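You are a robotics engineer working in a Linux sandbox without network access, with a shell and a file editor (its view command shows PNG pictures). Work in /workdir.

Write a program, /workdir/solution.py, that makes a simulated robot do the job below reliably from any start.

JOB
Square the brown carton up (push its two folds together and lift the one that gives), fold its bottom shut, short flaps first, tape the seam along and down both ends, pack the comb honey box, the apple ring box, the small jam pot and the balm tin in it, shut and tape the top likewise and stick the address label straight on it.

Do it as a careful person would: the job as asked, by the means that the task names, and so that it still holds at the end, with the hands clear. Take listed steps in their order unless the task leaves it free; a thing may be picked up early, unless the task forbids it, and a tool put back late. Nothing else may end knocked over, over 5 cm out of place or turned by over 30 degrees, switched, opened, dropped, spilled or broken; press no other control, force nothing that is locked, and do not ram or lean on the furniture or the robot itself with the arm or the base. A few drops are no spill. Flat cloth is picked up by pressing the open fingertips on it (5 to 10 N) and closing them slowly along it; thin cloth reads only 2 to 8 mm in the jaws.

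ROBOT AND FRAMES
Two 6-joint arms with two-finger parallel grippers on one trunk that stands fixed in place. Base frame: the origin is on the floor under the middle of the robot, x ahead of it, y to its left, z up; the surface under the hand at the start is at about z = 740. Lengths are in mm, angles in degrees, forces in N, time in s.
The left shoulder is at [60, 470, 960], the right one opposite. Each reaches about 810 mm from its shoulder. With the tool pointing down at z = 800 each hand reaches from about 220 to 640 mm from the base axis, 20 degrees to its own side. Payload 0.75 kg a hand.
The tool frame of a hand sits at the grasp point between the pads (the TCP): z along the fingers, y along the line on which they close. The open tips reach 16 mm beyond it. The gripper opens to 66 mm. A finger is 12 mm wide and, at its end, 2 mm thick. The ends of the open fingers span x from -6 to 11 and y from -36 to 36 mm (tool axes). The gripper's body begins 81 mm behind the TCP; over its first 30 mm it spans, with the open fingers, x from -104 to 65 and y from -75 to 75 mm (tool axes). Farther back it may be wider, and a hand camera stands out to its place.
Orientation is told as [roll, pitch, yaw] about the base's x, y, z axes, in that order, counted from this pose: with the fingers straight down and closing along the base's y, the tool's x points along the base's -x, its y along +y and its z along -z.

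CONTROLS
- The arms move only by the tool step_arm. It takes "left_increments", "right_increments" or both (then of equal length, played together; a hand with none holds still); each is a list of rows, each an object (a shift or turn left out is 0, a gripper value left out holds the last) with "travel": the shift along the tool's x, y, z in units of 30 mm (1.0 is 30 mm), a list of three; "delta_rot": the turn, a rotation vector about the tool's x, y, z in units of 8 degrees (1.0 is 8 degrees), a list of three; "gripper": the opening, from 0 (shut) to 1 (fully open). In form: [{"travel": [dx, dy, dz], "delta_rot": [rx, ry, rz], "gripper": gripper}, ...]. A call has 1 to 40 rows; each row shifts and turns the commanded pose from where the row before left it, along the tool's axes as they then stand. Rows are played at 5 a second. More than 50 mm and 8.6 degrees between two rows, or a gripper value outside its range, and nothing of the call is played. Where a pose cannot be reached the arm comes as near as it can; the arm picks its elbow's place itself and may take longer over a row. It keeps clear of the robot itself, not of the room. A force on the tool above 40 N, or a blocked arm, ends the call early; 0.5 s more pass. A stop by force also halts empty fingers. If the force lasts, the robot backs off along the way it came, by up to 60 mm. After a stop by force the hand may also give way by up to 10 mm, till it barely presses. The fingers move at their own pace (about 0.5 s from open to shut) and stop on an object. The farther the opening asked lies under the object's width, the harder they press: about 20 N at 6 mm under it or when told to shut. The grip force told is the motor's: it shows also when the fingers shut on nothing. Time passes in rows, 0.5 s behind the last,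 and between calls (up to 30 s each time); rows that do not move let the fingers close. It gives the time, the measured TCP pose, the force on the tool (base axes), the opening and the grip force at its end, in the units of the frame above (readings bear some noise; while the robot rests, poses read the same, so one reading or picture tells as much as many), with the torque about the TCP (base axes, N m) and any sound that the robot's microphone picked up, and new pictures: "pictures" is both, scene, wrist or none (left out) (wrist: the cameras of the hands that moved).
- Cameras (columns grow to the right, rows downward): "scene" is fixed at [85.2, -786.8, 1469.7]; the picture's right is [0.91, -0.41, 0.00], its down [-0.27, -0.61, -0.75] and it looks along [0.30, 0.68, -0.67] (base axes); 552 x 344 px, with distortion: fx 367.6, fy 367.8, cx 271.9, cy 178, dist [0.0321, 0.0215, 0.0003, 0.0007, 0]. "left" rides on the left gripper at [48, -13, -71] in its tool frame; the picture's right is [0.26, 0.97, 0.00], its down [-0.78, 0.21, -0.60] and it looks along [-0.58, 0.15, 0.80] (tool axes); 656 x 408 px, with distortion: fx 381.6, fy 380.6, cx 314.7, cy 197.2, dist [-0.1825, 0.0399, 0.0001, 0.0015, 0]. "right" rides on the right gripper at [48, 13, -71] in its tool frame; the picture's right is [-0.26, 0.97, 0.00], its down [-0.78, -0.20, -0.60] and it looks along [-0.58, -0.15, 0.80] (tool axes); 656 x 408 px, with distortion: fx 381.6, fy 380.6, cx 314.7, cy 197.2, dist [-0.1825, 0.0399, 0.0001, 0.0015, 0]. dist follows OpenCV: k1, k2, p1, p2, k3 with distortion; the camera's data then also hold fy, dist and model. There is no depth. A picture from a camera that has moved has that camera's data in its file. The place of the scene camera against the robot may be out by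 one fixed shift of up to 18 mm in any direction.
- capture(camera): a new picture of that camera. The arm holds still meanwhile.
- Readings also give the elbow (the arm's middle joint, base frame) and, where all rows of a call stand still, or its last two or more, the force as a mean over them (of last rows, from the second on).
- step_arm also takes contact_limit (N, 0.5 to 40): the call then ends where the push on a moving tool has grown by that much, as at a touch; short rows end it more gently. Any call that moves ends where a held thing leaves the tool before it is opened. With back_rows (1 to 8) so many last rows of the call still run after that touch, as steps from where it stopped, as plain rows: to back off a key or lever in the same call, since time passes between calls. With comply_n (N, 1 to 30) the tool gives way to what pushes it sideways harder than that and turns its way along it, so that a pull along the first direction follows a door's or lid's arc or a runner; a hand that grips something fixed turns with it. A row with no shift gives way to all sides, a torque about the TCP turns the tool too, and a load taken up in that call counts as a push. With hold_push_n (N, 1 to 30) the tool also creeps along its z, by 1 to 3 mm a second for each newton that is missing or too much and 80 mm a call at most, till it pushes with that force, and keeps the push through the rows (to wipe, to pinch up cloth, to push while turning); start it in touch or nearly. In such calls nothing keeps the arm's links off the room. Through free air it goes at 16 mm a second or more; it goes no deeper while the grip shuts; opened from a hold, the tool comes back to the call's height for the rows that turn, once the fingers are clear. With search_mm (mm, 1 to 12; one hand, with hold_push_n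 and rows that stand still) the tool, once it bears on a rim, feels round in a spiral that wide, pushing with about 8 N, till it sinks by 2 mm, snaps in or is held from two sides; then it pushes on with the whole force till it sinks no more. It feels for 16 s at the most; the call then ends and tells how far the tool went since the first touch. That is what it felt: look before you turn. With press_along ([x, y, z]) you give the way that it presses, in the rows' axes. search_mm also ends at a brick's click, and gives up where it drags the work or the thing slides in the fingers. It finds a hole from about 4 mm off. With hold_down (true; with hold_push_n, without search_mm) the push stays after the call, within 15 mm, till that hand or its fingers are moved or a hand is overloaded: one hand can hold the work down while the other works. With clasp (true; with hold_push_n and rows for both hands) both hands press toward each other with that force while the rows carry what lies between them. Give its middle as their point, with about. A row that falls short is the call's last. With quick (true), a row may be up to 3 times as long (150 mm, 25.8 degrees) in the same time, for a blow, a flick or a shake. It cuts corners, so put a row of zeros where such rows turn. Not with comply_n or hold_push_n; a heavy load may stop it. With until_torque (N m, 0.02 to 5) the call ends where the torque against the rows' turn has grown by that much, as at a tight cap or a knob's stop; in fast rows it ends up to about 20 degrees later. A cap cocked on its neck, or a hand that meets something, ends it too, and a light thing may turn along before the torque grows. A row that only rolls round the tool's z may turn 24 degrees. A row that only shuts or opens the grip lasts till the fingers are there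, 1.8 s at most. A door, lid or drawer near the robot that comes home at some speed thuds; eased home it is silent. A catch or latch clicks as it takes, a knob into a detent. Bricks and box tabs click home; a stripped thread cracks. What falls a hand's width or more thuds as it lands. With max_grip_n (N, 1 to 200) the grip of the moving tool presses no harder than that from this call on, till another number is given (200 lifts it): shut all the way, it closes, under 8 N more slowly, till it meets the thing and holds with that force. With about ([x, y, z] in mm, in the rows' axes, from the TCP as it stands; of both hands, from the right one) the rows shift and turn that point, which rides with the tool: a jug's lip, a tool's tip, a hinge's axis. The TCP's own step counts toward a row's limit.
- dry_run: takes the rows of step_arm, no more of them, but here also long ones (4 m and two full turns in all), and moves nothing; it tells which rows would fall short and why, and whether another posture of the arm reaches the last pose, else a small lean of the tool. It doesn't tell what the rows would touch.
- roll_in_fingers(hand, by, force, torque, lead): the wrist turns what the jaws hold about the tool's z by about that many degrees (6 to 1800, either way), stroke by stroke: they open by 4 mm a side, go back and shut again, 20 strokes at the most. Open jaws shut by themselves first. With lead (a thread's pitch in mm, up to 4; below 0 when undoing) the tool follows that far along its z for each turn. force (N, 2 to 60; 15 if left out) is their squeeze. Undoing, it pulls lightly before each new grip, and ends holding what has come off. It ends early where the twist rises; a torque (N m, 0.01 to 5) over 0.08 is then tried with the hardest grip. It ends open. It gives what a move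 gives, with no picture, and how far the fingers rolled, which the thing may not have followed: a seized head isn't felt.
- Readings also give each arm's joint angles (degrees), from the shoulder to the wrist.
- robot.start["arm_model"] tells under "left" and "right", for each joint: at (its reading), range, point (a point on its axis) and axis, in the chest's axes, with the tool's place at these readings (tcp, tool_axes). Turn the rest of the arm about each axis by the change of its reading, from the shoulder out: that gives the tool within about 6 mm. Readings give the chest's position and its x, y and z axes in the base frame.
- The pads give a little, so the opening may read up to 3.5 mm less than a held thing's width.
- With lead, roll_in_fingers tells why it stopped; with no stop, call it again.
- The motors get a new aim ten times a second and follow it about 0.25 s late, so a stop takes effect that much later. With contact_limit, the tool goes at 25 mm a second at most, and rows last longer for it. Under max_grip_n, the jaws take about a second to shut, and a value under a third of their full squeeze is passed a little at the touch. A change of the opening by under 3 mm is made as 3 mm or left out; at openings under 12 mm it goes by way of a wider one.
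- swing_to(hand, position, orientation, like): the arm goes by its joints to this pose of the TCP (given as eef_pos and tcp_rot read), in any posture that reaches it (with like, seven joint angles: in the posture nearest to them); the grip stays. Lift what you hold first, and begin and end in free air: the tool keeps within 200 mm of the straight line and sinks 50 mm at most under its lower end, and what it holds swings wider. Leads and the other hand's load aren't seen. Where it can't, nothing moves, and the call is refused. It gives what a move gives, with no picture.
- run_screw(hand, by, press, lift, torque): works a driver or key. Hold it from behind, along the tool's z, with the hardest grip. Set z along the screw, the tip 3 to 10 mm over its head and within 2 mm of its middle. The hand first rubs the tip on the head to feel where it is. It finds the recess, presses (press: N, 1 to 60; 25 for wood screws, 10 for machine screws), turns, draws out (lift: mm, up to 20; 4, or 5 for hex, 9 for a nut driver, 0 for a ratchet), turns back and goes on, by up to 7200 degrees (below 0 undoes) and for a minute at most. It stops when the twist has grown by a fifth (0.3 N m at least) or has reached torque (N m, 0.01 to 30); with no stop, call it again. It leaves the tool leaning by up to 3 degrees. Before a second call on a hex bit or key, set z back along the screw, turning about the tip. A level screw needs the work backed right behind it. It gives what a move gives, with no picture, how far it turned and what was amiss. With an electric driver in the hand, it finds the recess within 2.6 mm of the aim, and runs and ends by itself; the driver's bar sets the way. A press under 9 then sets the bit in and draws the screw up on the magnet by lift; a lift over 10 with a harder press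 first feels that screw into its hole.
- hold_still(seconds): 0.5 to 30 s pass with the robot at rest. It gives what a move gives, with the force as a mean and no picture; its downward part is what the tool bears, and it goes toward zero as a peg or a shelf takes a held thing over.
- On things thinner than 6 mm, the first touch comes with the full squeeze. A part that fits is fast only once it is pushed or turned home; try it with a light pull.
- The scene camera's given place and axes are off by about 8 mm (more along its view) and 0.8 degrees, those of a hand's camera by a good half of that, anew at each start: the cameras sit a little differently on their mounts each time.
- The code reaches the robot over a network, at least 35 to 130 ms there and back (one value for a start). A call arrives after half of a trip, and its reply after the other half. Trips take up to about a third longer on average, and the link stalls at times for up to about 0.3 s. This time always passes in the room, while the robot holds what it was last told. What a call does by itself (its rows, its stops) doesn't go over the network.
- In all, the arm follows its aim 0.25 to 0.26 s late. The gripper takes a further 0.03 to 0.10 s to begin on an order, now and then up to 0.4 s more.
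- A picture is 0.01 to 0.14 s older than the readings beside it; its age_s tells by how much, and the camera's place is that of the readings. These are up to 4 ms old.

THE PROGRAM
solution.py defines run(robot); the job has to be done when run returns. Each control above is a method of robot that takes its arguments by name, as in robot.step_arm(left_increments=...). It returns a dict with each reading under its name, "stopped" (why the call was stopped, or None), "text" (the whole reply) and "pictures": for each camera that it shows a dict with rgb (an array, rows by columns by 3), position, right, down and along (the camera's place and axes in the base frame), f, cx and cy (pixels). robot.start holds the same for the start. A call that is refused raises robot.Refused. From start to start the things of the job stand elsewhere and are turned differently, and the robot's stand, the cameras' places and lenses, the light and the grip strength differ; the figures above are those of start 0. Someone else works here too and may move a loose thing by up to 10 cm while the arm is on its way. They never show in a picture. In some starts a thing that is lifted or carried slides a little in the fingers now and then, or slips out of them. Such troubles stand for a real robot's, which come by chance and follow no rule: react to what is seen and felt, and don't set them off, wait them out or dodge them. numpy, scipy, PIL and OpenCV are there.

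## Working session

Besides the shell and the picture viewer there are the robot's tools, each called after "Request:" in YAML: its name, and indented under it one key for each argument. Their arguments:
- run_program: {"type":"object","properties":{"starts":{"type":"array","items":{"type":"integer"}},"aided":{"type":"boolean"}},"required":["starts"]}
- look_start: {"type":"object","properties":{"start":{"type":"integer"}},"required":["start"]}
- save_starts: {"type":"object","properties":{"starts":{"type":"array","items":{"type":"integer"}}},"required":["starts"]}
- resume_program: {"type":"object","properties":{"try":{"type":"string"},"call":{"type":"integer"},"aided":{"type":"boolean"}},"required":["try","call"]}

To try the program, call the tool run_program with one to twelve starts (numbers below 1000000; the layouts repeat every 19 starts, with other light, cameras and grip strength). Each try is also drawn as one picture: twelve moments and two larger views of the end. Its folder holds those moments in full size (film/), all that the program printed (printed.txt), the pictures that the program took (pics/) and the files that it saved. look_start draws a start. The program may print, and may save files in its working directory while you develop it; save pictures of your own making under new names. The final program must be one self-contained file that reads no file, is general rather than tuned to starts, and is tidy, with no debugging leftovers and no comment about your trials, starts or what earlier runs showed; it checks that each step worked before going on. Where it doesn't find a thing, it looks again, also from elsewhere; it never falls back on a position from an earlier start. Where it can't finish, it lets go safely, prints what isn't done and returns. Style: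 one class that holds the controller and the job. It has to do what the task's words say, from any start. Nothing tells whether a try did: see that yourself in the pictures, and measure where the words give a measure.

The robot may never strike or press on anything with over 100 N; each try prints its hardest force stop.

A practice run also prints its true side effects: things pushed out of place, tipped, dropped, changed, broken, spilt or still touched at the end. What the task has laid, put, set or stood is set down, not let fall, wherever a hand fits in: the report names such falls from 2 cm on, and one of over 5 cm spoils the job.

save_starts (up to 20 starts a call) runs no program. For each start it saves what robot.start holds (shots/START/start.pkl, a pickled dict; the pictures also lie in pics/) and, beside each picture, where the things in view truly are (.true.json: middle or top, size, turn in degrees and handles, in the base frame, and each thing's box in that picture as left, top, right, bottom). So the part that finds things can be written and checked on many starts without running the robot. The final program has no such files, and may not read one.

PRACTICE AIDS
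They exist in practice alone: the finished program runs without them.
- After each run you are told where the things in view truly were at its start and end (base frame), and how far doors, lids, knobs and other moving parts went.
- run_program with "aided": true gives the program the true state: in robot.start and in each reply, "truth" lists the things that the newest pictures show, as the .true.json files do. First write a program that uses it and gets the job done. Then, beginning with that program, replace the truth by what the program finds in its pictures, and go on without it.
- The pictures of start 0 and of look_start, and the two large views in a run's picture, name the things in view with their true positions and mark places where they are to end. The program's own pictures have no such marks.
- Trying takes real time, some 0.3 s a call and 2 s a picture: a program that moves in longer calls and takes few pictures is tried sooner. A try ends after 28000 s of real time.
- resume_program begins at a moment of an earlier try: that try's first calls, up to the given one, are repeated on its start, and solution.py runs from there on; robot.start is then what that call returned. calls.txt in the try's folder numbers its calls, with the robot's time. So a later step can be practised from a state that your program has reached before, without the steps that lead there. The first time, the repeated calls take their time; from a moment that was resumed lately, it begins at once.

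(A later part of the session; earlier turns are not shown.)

```bash
cd /workdir; cat src/e_survey.py src/g_stand.py
```

```text
    # ---------------------------------------------------------------- finding things

    def survey(self):
        """Look at the table from many sides. Gives the shots."""
        shots = []
        for index, (left, right) in enumerate(zip(SURVEY['left'], SURVEY['right'])):
            scene = index in (1, 7)
            self.move_joints(left, right, opening=OPEN, rest=2, pictures='both' if scene else 'wrist')
            shots += [self.shot(name) for name in HANDS + ('scene',) * scene]
        return shots

    def surface(self, shots, colour, xs, ys, z):
        """A level grid's share of a colour, blended from the shots that face it best; nan where none sees it."""
        spots = np.stack(np.meshgrid(xs, ys, [z], indexing='ij'), axis=-1)[:, :, 0]
        total, weights = np.zeros((2, len(xs), len(ys)), np.float32)
        for shot in shots:
            pixels, height = self.project(shot, spots), max(shot.eye[2] - z, 1)
            weight = self.sample(shot.seen, pixels) * (height ** 2 / ((spots - shot.eye) ** 2).sum(axis=2)) ** 3 * (300 / height) ** 2
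            if weight.any():
                total += weight * COLOURS[colour](self.tones(shot, pixels))
                weights += weight
        return np.where(weights > 1e-3, total / np.maximum(weights, 1e-3), np.nan)

    def match(self, shots, zones, middle, reach, yaws, step):
        """Where a pattern fits best, seen from above: a score from 0 to 1, and x, y and yaw.

        Each zone of the pattern has a height, a colour, a box that it fills and a box that it leaves out.
        """
        half = int(max(np.hypot(*(np.abs(zone[2][:2]) + zone[2][2:4])) for zone in zones) / step) + 1
        xs, ys = (centre + step * np.arange(-int(far / step) - half, int(far / step) + half + 1) for centre, far in zip(middle, reach))
        views = [np.nan_to_num(self.surface(shots, colour, xs, ys, TABLE + height), nan=.25) for height, colour, _, _ in zones]
        cells = np.stack(np.meshgrid(*[np.arange(-half, half + 1.) * step] * 2, indexing='ij'), axis=-1)
        best = -1., None
        for yaw in yaws:
            local, score = cells @ turn(Z, yaw)[:2, :2], 1.
            for view, (_, _, fills, spares) in zip(views, zones):
                mask = ramp(beyond(local, *fills), step / 2, -step / 2) * (ramp(beyond(local, *spares), -step / 2, step / 2) if spares else 1)
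                score = score * np.maximum(cv2.matchTemplate(view, (mask / mask.sum()).astype(np.float32), cv2.TM_CCORR), .01)
            i, j = np.unravel_index(score.argmax(), score.shape)
            if score[i, j] > best[0]:
                best = float(score[i, j]), vec(xs[half + i], ys[half + j], yaw)
        return best[0] ** (1 / len(zones)), best[1]

    def sight(self, name, shots, near=None):
        """How surely a thing is seen, from 0 to 1, and its place (x, y, yaw): anywhere in its area or near a known place."""
        zones, yaws, area = PATTERNS[name]
        _, place = self.match(shots, zones, *(area if near is None else (near[:2], (125, 125))), range(*yaws, 8), 3.)
        return self.match(shots, zones, place[:2], (9, 9), place[2] + np.arange(-7, 7.1), 1.)

    def find(self, name, shots, near=None):
        """The place of a thing; None if it isn't seen."""
        score, place = self.sight(name, shots, near)
        return place if score > .5 else None

    def find_table(self, shots):
        """The outline of the table's top."""
        share = self.surface(shots, 'table', np.arange(100, 1000, 5.), np.arange(-1000, 600, 5.), TABLE)
        patches = cv2.morphologyEx((np.nan_to_num(share) > .5).astype(np.uint8), cv2.MORPH_OPEN, np.ones((7, 7)))
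        return cv2.convexHull((np.argwhere(patches) * 5 + (100, -1000)).astype(np.float32))

    def on_table(self, place):
        """How far a place is from the table's edge; below zero beyond it."""
        return cv2.pointPolygonTest(self.table, (float(place[0]), float(place[1])), True)

    @staticmethod
    def solids(name, place):
        """The boxes that a thing fills at a place."""
        if name in GOODS:
            length, width, height = GOODS[name]
            parts = [block((-length / 2, length / 2), (-width / 2, width / 2), (0, height))]
        elif name == 'tape gun':
            parts = [block((-17, 93), (-48, 63), (0, 60)), block((93, 154), (-63, 5), (0, 58)), block((-154, -17), (-30, -4), (0, 49))]
        elif name == 'label feeder':
            parts = [block((-33, 86), (-61, 61), (0, 76))]
        else:
            parts = [vec(107, 0, 132) + block((-20, 0), (-215, 215), (-160, 165)) @ turn(Y, 33).T]
        return [vec(*place[:2], TABLE) + part @ turn(Z, place[2]).T for part in parts]

    def note(self, name, place):
        self.places[name] = vec(*place)
        self.things[name] = self.solids(name, place)

    def view(self, hand, target, heading, elevation, distance):
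        """Take a hand's camera to where it sees a target from about this side and height. Gives its shots: one, or none."""
        here, partner, options = self.goal[hand] + self.offset[hand], HANDS[hand == 'left'], []
        other, obstacles = self.arm_balls(partner, self.goal[partner] + self.offset[partner], self.opening(partner)), self.obstacles()
        for swing, rise, far, roll in itertools.product((0, 25, -25, 50, -50), (0, 12, -12, 25), (1, .8, 1.2), range(0, 360, 30)):
            looking = turn(Z, heading + swing) @ turn(Y, -elevation - rise) @ frame(-X, x=Y)
            axes = looking @ turn(Z, roll) @ turn(X, -8) @ self.mount[hand][1].T
            q = inverse(hand, target - looking[:, 2] * distance * far - axes @ self.mount[hand][0], axes)
            if joint_margin(q) > 10:
                options.append((abs(swing) + 1.5 * abs(rise) + 90 * abs(far - 1) + .2 * np.abs((q - here) * JOINT_WEIGHT).sum(), tuple(q)))
        roomy = (q for _, q in sorted(options) if self.room(vec(*q), self.arm_balls(hand, q, OPEN), obstacles, other) > 18)
        for q in itertools.islice(roomy, 4):
            try:
                self.travel(hand, *forward(hand, q), None if self.load[hand] else OPEN, rest=2, pictures='wrist')
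                return [self.shot(hand)]
            except RuntimeError:
                continue
        return []

    def view_from_above(self, spot, heading=180):
        """A steep look at a spot on the table, with the free hand on its side."""
        hand = min(HANDS, key=lambda hand: np.linalg.norm(shoulder(hand)[:2] - spot[:2]) + 2000 * bool(self.load[hand]))
        return self.view(hand, vec(*spot[:2], TABLE + 40), heading, 68, 320)

    def search(self, name, shots=()):
        """Find and note a thing: in the given shots, else in new ones of its last place, else all over the table."""
        last, shots = self.places.get(name), list(shots)
        place = self.find(name, shots, last) if shots else None
        for heading in () if last is None else (180, 90, -90):
            if place is None:
                shots += self.view_from_above(last, heading)
                place = self.find(name, shots[-1:], last) if heading == 180 else self.find(name, shots, last)
        for spot in itertools.product((350, 560), (300, 50, -200, -450, -700)):
            if place is None:
                place = self.find(name, self.view_from_above(spot) + self.look('scene'))
        if place is None:
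            raise RuntimeError(f'the {name} is nowhere to be seen')
        self.renote(name, place)

    def renote(self, name, place):
        """Note a new sighting; a good that looks alike from several sides keeps the turn that is nearest to its last."""
        if name in GOODS and name in self.places:
            last = self.places[name][2]
            place[2] = last + (wrap(place[2] - last, 180) if GOODS[name][0] > GOODS[name][1] else 0)
        self.note(name, place)

    def still_there(self, name, hand):
        """Look at a thing just before taking it. False if it isn't where the hand was going."""
        last = self.places[name]
        score, place = self.sight(name, self.look(hand), last)
        if score < .3 or np.linalg.norm(place[:2] - last[:2]) > (10 if score > .6 else 14):
            self.shift(hand, 60 * Z)
            self.search(name)
            return False
        if score > .6:
            self.renote(name, place)
        return abs(wrap(self.places[name][2] - last[2])) < 8

    # ---------------------------------------------------------------- keeping track of the carton

    @staticmethod
    def shape(middle, axes, square, flaps):
        return SimpleNamespace(middle=middle, axes=axes, square=square, flaps=np.array(flaps, float))

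    def lying(self, x, y, yaw, square):
        """The open carton lying on its front wall, whose middle is at x and y."""
        middle = vec(x, y, TABLE + 3.5) + turn(Z, yaw) @ vec(cos(square), 0, sin(square)) * WIDTH / 2
        return self.shape(middle, turn(Z, yaw), square, np.zeros((2, 4)))

    def changed(self, **changes):
        return self.shape(**{**vars(self.carton), **changes})

    def with_flaps(self, front, right, back, left):
        return self.changed(flaps=[(front, right, back, left), self.carton.flaps[1]])

    def note_carton(self, carton):
        self.carton = carton
        self.things['carton'] = self.carton_solids(**vars(carton))

    def carton_yaw(self):
        return np.degrees(np.arctan2(self.carton.axes[1, 0], self.carton.axes[0, 0]))

    def rough_shift(self, shots, carton):
        """The shift and turn of a carton that put the most of it on card and the least on the bare table."""
        middle, spots = carton.middle, np.array(self.carton_solids(**vars(carton)))
        spots = np.vstack([.9 * spots + .1 * spots.mean(axis=1, keepdims=True), (spots + spots[:, [2, 3, 6, 7, 0, 1, 4, 5]]) / 2]).reshape(-1, 3)
        shifts = np.array(list(itertools.product(range(-120, 121, 12), range(-120, 121, 12), [0])))
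        votes = [cv2.GaussianBlur(((card - 1.5 * table) * shot.seen).astype(np.float32), (0, 0), 3)
                 for shot in shots for card, table, _ in [self.card_on_table(shot)]]
        best = -np.inf, None
        for spin in range(-30, 31, 6):
            points = middle + (spots - middle) @ turn(Z, spin).T + shifts[:, None]
            score = sum(self.sample(vote, self.project(shot, points)).mean(axis=1) for shot, vote in zip(shots, votes))
            score = score - np.linalg.norm(shifts, axis=1) / 900 - abs(spin) / 300
            best = max(best, (score.max(), (*shifts[score.argmax(), :2], spin)), key=lambda option: option[0])
        return vec(*best[1])

    def fit_carton(self, shots, guess):
        """Fit a guess of the carton to the shots: how many spots of its outline agree, how many are in view, and the carton."""
        def shape(numbers):
            height = TABLE + 3.5 + WIDTH / 2 * sin(numbers[3]) if guess.axes[2, 2] > .5 else guess.middle[2]
            return self.shape(vec(*numbers[:2], height), turn(Z, numbers[2]) @ guess.axes, numbers[3], numbers[4:].reshape(2, 4))

        shut = guess.flaps > 85
        start = np.r_[guess.middle[:2], 0, guess.square, guess.flaps.ravel()]
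        spread = np.r_[30, 30, 10, .5 if shut.any() or guess.square < 5 else 12, np.where(shut, .5, [[14], [5]]).ravel()]
        numbers, agree, in_view = max((self.fit(shots, lambda numbers: self.carton_solids(**vars(shape(numbers))), start + np.pad(shift, (0, 9)),
                                                spread, self.card_on_anything, (28, 18, 10, 5, 3))
                                       for shift in (np.zeros(3), self.rough_shift(shots, guess))), key=lambda result: result[1])
        return agree, in_view, shape(np.r_[numbers[:4], np.where(shut.ravel(), 90, np.minimum(numbers[4:], 84))])

    def locate(self, *hands, or_else=()):
        """Look at the carton with all cameras, those of these hands taken to a good view, and note how it is: as expected, or else."""
        shots = []
        for elevation, enough in ((52, .5), (72, .36)):
            for hand in hands:
                shots += self.view(hand, self.carton.middle + 20 * Z, 105 if hand == 'left' else -105, elevation, 430)
            shots += self.look('scene', *(hand for hand in HANDS if hand not in hands))
            agree, in_view, carton = max((self.fit_carton(shots, guess) for guess in (self.carton, *or_else)), key=lambda fit: fit[0])
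            if agree > enough * max(in_view, 100):
                self.note_carton(carton)
                return shots
        raise RuntimeError('the carton is not as it should be')

    def carton_moved(self):
        """Look at the carton just before touching it. True if it isn't where the hands were going."""
        old = self.carton
        agree, in_view, new = self.fit_carton(self.look('scene', *HANDS), old)
        if agree > .4 * in_view and np.abs(np.array(self.carton_solids(**vars(new))) - self.things['carton'])[::3].max() < 8:
            return False
        self.locate(*HANDS)
        return True

    # ---------------------------------------------------------------- standing the carton up

    def deck(self, position, axes, opening=None):
        """A pose from the standing carton's frame: x to its right, y to its back, z up from the upper long creases."""
        turned = np.column_stack([self.carton.axes[:, 0], self.carton.axes[:, 2], Z])
        return self.carton.middle + 51 * Z + turned @ position, turned @ axes, opening

    def stand_up(self):
        """Take the lying carton by its upper near flap and stand it on its far end, still holding that flap."""
        middle, axes, square = self.carton.middle, self.carton.axes, self.carton.square
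        standing = turn(Z, WORK_YAW) @ turn(X, -90)
        slant = 85 * vec(cos(square), 0, sin(square))
        pinch = vec(0, -112, slant[2] + 2)
        foot = 53 if self.carton.flaps[1].min() > 80 else 136
        corners = np.vstack([block((-120, 120), (-136, foot), [0]) + side * (slant + 3 * Z) for side in (-1, 1)])
        end = vec(*WORK_PLACE, TABLE + foot) + standing @ (85 * Z - slant)

        def way(pitch, swing):
            grasp, tilted = frame(turn(Z, swing) @ Y, x=turn(Z, swing) @ X), axes @ turn(X, -pitch)
            poses = [(middle + axes @ pinch - back * (tilted @ grasp)[:, 2], tilted @ grasp, OPEN) for back in (70, 0)]
            for share in np.linspace(0, 1, 7):
                turned, centre = blend(tilted, standing, share), middle + (end - middle) * share
                centre[2] = TABLE + 25 * np.sqrt(share) - (corners @ turned.T)[:, 2].min()
                poses.append((centre + turned @ pinch, turned @ grasp, 0))
            return poses + [(end + standing @ pinch - 2 * Z, standing @ grasp, 0)]

        poses = max((way(pitch, swing) for pitch in (8, 15, 22, 30, 38) for swing in (0, 15, 30, -15)),
                    key=lambda poses: min(10, self.leeway(None, poses, ['carton'])))
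        self.travel('right', *poses[0])
        self.move(right=poses[1], speed=70)
        self.move(right=[(*poses[1][:2], 30), (*poses[2][:2], 16)], speed=60)
        self.grip('right', 0)
        self.move(right=poses[3:-1], speed=90, spin=25)
        self.move(right=poses[-1], speed=35, rest=2)
        self.note_carton(self.changed(middle=end, axes=standing))

    def square_up(self):
        """While the right hand holds the back, push the front past square so that it springs back to square."""
        middle, turned = vec(*WORK_PLACE, TABLE + 136), turn(Z, WORK_YAW)

        def push(square, off=0):
            return tip(middle + turned @ vec(-124 - 150 * cos(square) - off, 85 - 150 * sin(square), 14), pointing(-90, 25), 0)

        self.travel('left', *push(self.carton.square - 8, 25))
        self.move([push(square) for square in (80, 95, 110, 125)], speed=70, rest=5)
        self.move([push(square) for square in (110, 95, 88)] + [push(88, 30)], speed=60)
        self.shift('left', vec(0, 60, 60))
        self.note_carton(self.changed(middle=middle, square=90))

    def misplaced(self, slack):
        """How many times the slack, in mm and thirds of a degree, the standing carton is off its work place."""
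        return max(np.linalg.norm(self.carton.middle[:2] - WORK_PLACE), 3 * abs(self.carton_yaw() - WORK_YAW)) / slack

    def straighten(self):
        """Slide the carton, which the right hand holds by a flap, onto its work place, and let go."""
        for _ in range(3):
            self.locate('left')
            if self.misplaced(7) < 1:
                break
            carton, (position, axes) = self.carton, self.goal_pose('right')
            middle, turned = vec(*WORK_PLACE, carton.middle[2]), turn(Z, WORK_YAW - self.carton_yaw())
            self.move(right=(middle + turned @ (position - carton.middle), turned @ axes), speed=30, spin=10, rest=2)
            self.note_carton(self.changed(middle=middle, axes=turned @ carton.axes))
        self.grip('right', 40)
        axes = self.goal_pose('right')[1]
        self.shift('right', 70 * unit(Z - axes[:, 2]), speed=70)
        self.locate(*HANDS)

    def at_flap(self, tilt, up, opening):
        """The pose that pinches the standing carton's near flap from above."""
        return self.deck(vec(0, -87, 61 + up), frame(-Z, x=X) @ turn(Y, tilt), opening)

    def take_by_flap(self, tilt):
        self.travel('right', *self.at_flap(tilt, 70, OPEN))
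        self.move(right=self.at_flap(tilt, 0, OPEN), speed=70)
        self.grip('right', 0)

    def keep_in_place(self):
        """Bring the open carton back to its work place if it has strayed."""
        if self.misplaced(17) > 1:
            self.perform(self.take_by_flap, (0, 15, -15, 30, -30))
            self.straighten()
```

```bash
cd /workdir; cat src/h_flaps.py src/i_tape.py src/j_turn.py src/m_job.py src/z_tail.py
```

```text
    # ---------------------------------------------------------------- shutting the flaps

    @staticmethod
    def on_flap(heading, angle, out, along=0.):
        """A spot on the outside of the upper flap that folds toward heading, out from its crease, in the deck's frame."""
        reach, height = (87, 0) if heading % 180 else (122, -4)
        return turn(Z, heading) @ vec(out * sin(angle) - 2 * cos(angle) - reach, along, out * cos(angle) + 2 * sin(angle) + height)

    def crease_short_flaps(self, left_skew, right_skew):
        """Fold both short flaps in by pressing on their edges, which hardly shoves the carton."""
        def both(angle, press):
            slope, overlap = (np.interp(angle, (20, 40, 55, 70, 100), row) for row in ((-16, 0, 15, 25, 33), (26, 24, 22, 20, 18)))
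            return [self.deck(*ski(self.on_flap(heading, angle, FLAP, askew) - press * Z, turn(Z, heading) @ turn(Y, slope) @ Z, heading + askew, 40, overlap))
                    for heading, askew in ((0, left_skew), (180, right_skew))]

        for hand, pose in zip(HANDS, both(0, -35)):
            self.travel(hand, *pose)
        self.move(*both(0, -6))
        self.move_both([both(angle, press) for angle, press in ((0, 7), (8, 9), (16, 9), (25, 9), (40, 9), (55, 8), (70, 7), (82, 6), (94, 6))], speed=45)
        self.move_both([both(angle, -4) for angle in (80, 65, 50)] + [both(50, -70)], speed=90)
        self.note_carton(self.with_flaps(0, 47, 0, 47))

    def shut_flaps(self, left_skew, right_skew):
        """Hold both short flaps down, lever the front flap over them, fold the back flap, and keep the left hand on the seam."""
        def left(spot, press, pitch, opening=0, roll=0, skew=left_skew):
            return self.deck(*tip(spot - press * Z, pointing(skew, pitch, roll), opening, (8, 0, 17)))

        def corner(heading, angle, press, aside=0):
            roll = np.interp(angle, (16, 40, 55), (20, 8, 0))
            spot = self.on_flap(heading + 90, angle, FLAP, 117) - turn(Z, heading) @ vec(0, aside, press)
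            return self.deck(*ski(spot, turn(Z, heading) @ turn(X, roll) @ turn(Y, -5) @ Z, heading + (right_skew if heading else left_skew), 0, 58))

        def lever(spot, press, pitch=68, opening=OPEN):
            return self.deck(*tip(spot - press * Z, pointing(-90, pitch, 90), opening, (3, -opening / 2 - 1, 17)))

        def shorts(angle, press):
            return (left(self.on_flap(0, angle, np.interp(angle, (50, 90), (48, 31)), 30), press, 31, skew=max(left_skew, -12)),
                    lever(self.on_flap(180, angle, 62, 68), press))

        for hand, pose in zip(HANDS, shorts(45, -75)):
            self.travel(hand, *pose)
        self.move(*shorts(45, -5), speed=90)
        self.move_both([shorts(angle, press) for angle, press in ((60, 2), (75, 6), (90, 10))], speed=50)
        self.move(right=[lever(vec(60, -out, -2), 9, 68, opening) for out, opening in ((76, 56), (83, 46), (85, 38))], speed=25)
        self.move(right=[lever(vec(60, -85, -2), 9, pitch, opening) for pitch, opening in ((65, 30), (61, 22), (56, 14))], speed=25, spin=12)
        self.move(right=lever(vec(60, -85, -2), 9, 38, 14), spin=15)
        self.move([left(vec(-88, 30, 0), -75, 25, skew=max(left_skew, -12)), corner(0, 44, -25)], speed=90)
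        self.move([corner(0, 44, -3), corner(0, 44, 12)], speed=40)
        self.move(right=[lever(vec(60, -out, up), 0, pitch, 44) for out, up, pitch in ((70, 0, 40), (35, 22, 50), (-5, 55, 62), (-20, 95, 76))], speed=70)
        self.move([corner(0, 60, 14), corner(0, 75, 14), corner(0, 90, 14, 14)], speed=50)
        self.move(left(vec(-100, -50, 2), 22, 26, 0, 15), speed=50)
        self.note_carton(self.with_flaps(90, 90, 0, 90))
        self.travel('right', *corner(180, 0, -35))
        self.move(right=corner(180, 0, -6))
        self.move(right=[corner(180, angle, 15) for angle in (0, 8, 16, 25, 35, 45)], speed=45)
        self.move(right=[corner(180, 60, 13), corner(180, 75, 11), corner(180, 90, 10, 6)], speed=45)
        self.move([left(vec(-90, -14, 2), 12, 30, 0, 22), left(vec(-80, 0, 2), 14, 30, 28, 22), left(vec(-80, 0, 2), 32, 30, 28)], speed=40)
        self.shift('right', 90 * Z)
        self.note_carton(self.with_flaps(90, 90, 90, 90))

    # ---------------------------------------------------------------- taping

    def gun_grasp(self, place, up, opening, axes=GUN_GRIP[1]):
        """The pose that takes the lying gun by its handle; by default so slanted that the gun's weight rests the handle on the hand."""
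        return vec(*place[:2], TABLE + 29 + up) + turn(Z, place[2]) @ GUN_GRIP[0], turn(Z, place[2]) @ axes, opening

    def gun_room(self, place):
        """How well a place suits the gun between the seams: clear of the carton's work place, and easy to take it from."""
        own = self.things.pop('tape gun')
        corners = np.column_stack([np.vstack(self.solids('tape gun', place)), np.zeros(24)])
        room = min(self.leeway(right=[self.gun_grasp(place, up, 50) for up in (110, 50, -5)]), self.gap(corners, self.obstacles()) - 10,
                   (-560 - place[1]) / 2, self.on_table(place) - 70)
        self.things['tape gun'] = own
        return room

    def grip_gun(self, axes):
        """True if the right hand has closed on the gun's handle."""
        self.travel('right', *self.gun_grasp(self.places['tape gun'], 90, 50, axes))
        if not self.still_there('tape gun', 'right'):
            return False
        place = self.places['tape gun']
        self.move(right=self.gun_grasp(place, 50, 50, axes), rest=1)
        self.settle('right')
        self.move(right=self.gun_grasp(place, 0, 50, axes), speed=60)
        self.grip('right', 0)
        if not 17 < self.opening('right') < 28:
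            self.release_gun(place, axes)
            return False
        self.gun_home = place if self.gun_home is None else self.gun_home
        return True

    def release_gun(self, place, axes):
        self.move(right=self.gun_grasp(place, 0, 30, axes), speed=10)
        self.grip('right', 50)
        self.move(right=self.gun_grasp(place, 90, 50, axes), speed=80)
        self.note('tape gun', place)

    def slide_gun(self, place):
        """Slide the gun over the table to a place. True once it lies there."""
        if np.abs(self.places['tape gun'] - place).max() > 12 and self.grip_gun(TOOL_DOWN):
            self.move(right=self.gun_grasp(place, 1, 0, TOOL_DOWN), speed=45, spin=10, rest=1)
            self.release_gun(place, TOOL_DOWN)
            self.search('tape gun')
        return np.abs(self.places['tape gun'] - place).max() <= 12

    def lay_gun_ready(self):
        """True once the gun lies where it suits."""
        now = self.places['tape gun']
        if self.gun_room(now) < 7:
            places = [vec(*place) for place in itertools.product(range(380, 481, 25), (-610, -635, -660), (5, 15))]
            self.slide_gun(max(places, key=lambda place: min(16, self.gun_room(place)) - np.linalg.norm(place - now) / 50))
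        return self.gun_room(self.places['tape gun']) > 3

    def take_gun(self):
        """True if the right hand has lifted the gun."""
        if self.gun_room(self.places['tape gun']) < 1:
            self.lay_gun_ready()
        if not self.grip_gun(GUN_GRIP[1]):
            return False
        self.things.pop('tape gun')
        self.in_hand = GUN_GRIP
        self.load['right'] = [(*(vec(*ball[:3]) - GUN_GRIP[0]) @ GUN_GRIP[1], ball[3]) for ball in GUN_BALLS]
        self.move(right=self.gun_grasp(self.places['tape gun'], 110, 0), speed=80)
        return True

    def roller(self, along, up, lean, across=0):
        """The pose that holds the gun upright over the seam, with its handle leaning to the left and its roller at this spot."""
        axes = turn(Y, -lean) @ frame(-Y, x=-Z)
        return self.deck(vec(along, across, up) + axes @ (self.in_hand[0] - ROLLER), axes @ self.in_hand[1], 0)

    def put_gun_down(self):
        place = self.places['tape gun']
        self.travel('right', *self.gun_grasp(place, 90, 0))
        self.move(right=self.gun_grasp(place, 25, 0), rest=1)
        self.settle('right')
        self.move(right=self.gun_grasp(place, -5, 0), speed=30)
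        self.in_hand, self.load['right'] = None, []
        self.release_gun(place, GUN_GRIP[1])

    def roll(self, *spots, **options):
        return self.move(right=[self.roller(*spot) for spot in spots], **options)

    def start_tape(self, lean):
        """Roll the tape up the right wall and along the seam as far as the left hand, which holds the flaps."""
        self.travel('right', *self.roller(165, 45, lean + 12))
        self.roll((152, -31, lean), rest=1)
        self.settle('right')
        self.roll((110, -31, lean), (112, -6, lean), (110, -33, lean), speed=30)
        self.roll((113, -6, lean), speed=30)
        self.roll((140, -2, lean + 1), (138, 18, lean + 4), (124, 26, lean + 5), (110, 22, lean + 5), (110, 2, lean + 3), (0, 2, 15), speed=40)
        self.shift('left', 60 * Z)

    def holds(self):
        """The roomiest poses in which the left hand can press on the far long flap while the gun goes by.

        The jaws stay about level, since a fingertip that lies on its side digs into the card.
        """
        poses = [self.deck(*tip(vec(along, 68, 2), pointing(heading, pitch, flip + roll), 0, (3 + 5 * cos(flip), 0, 17))) for along in (-70, -45, -20, 5)
                 for heading in range(-70, 1, 10) for pitch in (20, 28, 36, 45) for flip in (0, 180) for roll in (0, -25, 25)]
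        guns = [self.roller(*spot) for spot in ((-60, 2, 18), (-112, 4, 28), (-142, 18, 40), (-148, -34, 47))]
        return sorted(poses, key=lambda pose: -self.leeway([(pose[0] + up * Z, *pose[1:]) for up in (35, -20)], guns, ['carton']))[:10]

    def end_tape(self, hold, lean):
        """With the left hand pressing the carton down, roll on and down the left wall, and part the tape by drawing the gun off."""
        self.travel('left', hold[0] + 35 * Z, *hold[1:])
        self.shift('left', -55 * Z, speed=40)
        self.roll((-60, 2, 18), (-112, 4, 28), (-122, 22, 34), (-142, 18, 40), (-150, -6, lean), speed=40)
        self.roll((-110, -6, lean), speed=30)
        self.roll((-110, -30, lean), speed=30)
        self.roll((-110, -2, lean), (-110, -30, lean), speed=30)
        self.roll((-148, -28, lean), (-148, -5, 42), (-142, 30, 32), (-110, 110, 15), speed=60)
        self.roll((80, 130, 15))
        self.shift('left', 70 * Z - 25 * hold[1][:, 2], speed=50)

    def close_end(self):
        """Shut the upper end of the standing carton and tape it."""
        skews = (-12, -17, -7, -22, -27, 7, 12, 17, 22), (0, 6, -6, 12, -12, 18, -18)
        self.keep_in_place()
        self.perform(self.crease_short_flaps, *skews)
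        self.locate(*HANDS)
        self.perform(self.shut_flaps, *skews)
        self.locate('right')
        self.insist(self.take_gun)
        self.perform(self.start_tape, (12, 16, 8, 4))
        self.perform(self.end_tape, self.holds(), (47, 44, 50))
        self.park('left')
        self.put_gun_down()
        self.locate(*HANDS)

    # ---------------------------------------------------------------- turning the carton over

    def plan_lay_down(self, place):
        """The roomiest way to clasp the end walls and lay the carton on its back: room, place and each hand's poses.

        The hands stay about square to the walls, since only the fingers' very ends grip card.
        """
        start, end, first_yaw = self.carton.middle, vec(*place, TABLE + 89), self.carton_yaw()

        def clasp(side, roll, hinge, near, angle, gap=-10, up=0):
            share = angle / 90
            turned = turn(Z, first_yaw + (LYING_YAW - first_yaw) * share) @ turn(X, -angle)
            middle = start + (end - start) * share + Z * (up + 50 * sin(2 * angle))
            return tip(middle + turned @ vec(side * (124 + gap), -near, 10), turned @ frame(-side * X, x=Z) @ turn(Z, roll) @ turn(Y, hinge), 56)

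        def way(hand, *style):
            poses = ([clasp(*style, 0, 28), clasp(*style, 0, 8), clasp(*style, 0)] + [clasp(*style, angle, up=25) for angle in range(0, 91, 15)]
                     + [clasp(*style, 90, up=2), clasp(*style, 90, 10), clasp(*style, 90, 30, 15)])
            return self.leeway(**{hand: poses}), poses

        carton = self.things.pop('carton')
        ways = [max((way(hand, side, roll, hinge, near) for roll in range(0, 360, 15) for hinge in (0, -5) for near in (42, 30)), key=lambda way: way[0])
                for hand, side in zip(HANDS, (-1, 1))]
        self.things['carton'] = carton
        return min(ways[0][0], ways[1][0]), end, ways[0][1], ways[1][1]

    def nudge(self, heading, pitch):
        """Turn the carton a little to face the robot, by a push on the left end of its near wall."""
        def at(out):
            return self.deck(*tip(vec(-105, -89 - out, -60), pointing(heading, pitch), 0))

        self.travel('left', *at(25))
        self.move([at(-22), at(25)], speed=30)

    def lay_down(self):
        """Lay the carton on its back, open end to the robot. False if it had to be turned first."""
        plans = []
        for place in LYING_PLACES:
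            plans.append(self.plan_lay_down(place))
            if plans[-1][0] > 6:
                break
        room, end, left, right = max(plans, key=lambda plan: plan[0])
        if room < 3 and self.carton_yaw() > -76:
            self.perform(self.nudge, (30, 20, 10, 40, 0), (45, 30, 60))
            self.locate(*HANDS)
            return False
        if room < -5:
            raise RuntimeError('there is no room to lay the carton down')
        self.travel('left', *left[0])
        self.travel('right', *right[0])
        self.move(left[1], right[1], speed=60, rest=1)
        self.settle(*HANDS)
        self.move(left[2], right[2], speed=25, rest=1)
        self.move(left[3:-3], right[3:-3], speed=70, spin=24)
        self.move(left[-3], right[-3], speed=30, rest=1)
        self.move(left[-2:], right[-2:], speed=40)
        self.note_carton(self.shape(end, turn(Z, LYING_YAW), 90, [[0] * 4, [90] * 4]))
        return True

    # ---------------------------------------------------------------- the job

    @staticmethod
    def insist(step, *arguments):
        """Repeat a step till it has worked."""
        if not any(step(*arguments) for _ in range(4)):
            raise RuntimeError(step.__name__.replace('_', ' ') + ' keeps failing')

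    def find_things(self):
        for hand in HANDS:
            self.anchor(hand)
        shots = self.survey()
        flat = self.calibrate(shots)
        if flat is None:
            raise RuntimeError('the flat carton is not seen')
        self.note_carton(self.lying(*flat, 2))
        self.table = self.find_table(shots)
        for name in reversed(PATTERNS):
            self.search(name, shots)

    def square_carton(self):
        self.insist(self.lay_gun_ready)
        self.open_up()
        self.park('left')
        self.stand_up()
        self.square_up()
        self.straighten()

    def close_bottom(self):
        self.close_end()

    def turn_over(self):
        self.insist(self.lay_down)
        self.locate(*HANDS)
        self.park('left')
        self.stand_up()
        self.straighten()

    def close_top(self):
        self.close_end()
        self.insist(self.slide_gun, self.gun_home)

    def stick_label(self):
        self.park('right')
        self.search('label feeder')
        self.perform(self.take_label, (16, 20, 25, 30), (0, -8, 8, -16, 16, -24), touch=('label feeder',))
        self.perform(self.lay_label, (0, 20, -20, 40, -40), (70, 55, 80), (0, 180))
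        self.park('left')
        self.locate(*HANDS)

    def run(self):
        steps = [self.find_things, self.square_carton, self.close_bottom, self.turn_over, self.pack, self.close_top, self.stick_label]
        for step in steps:
            step()
        self.park(*HANDS)


def run(robot):
    CartonJob(robot).run()
```

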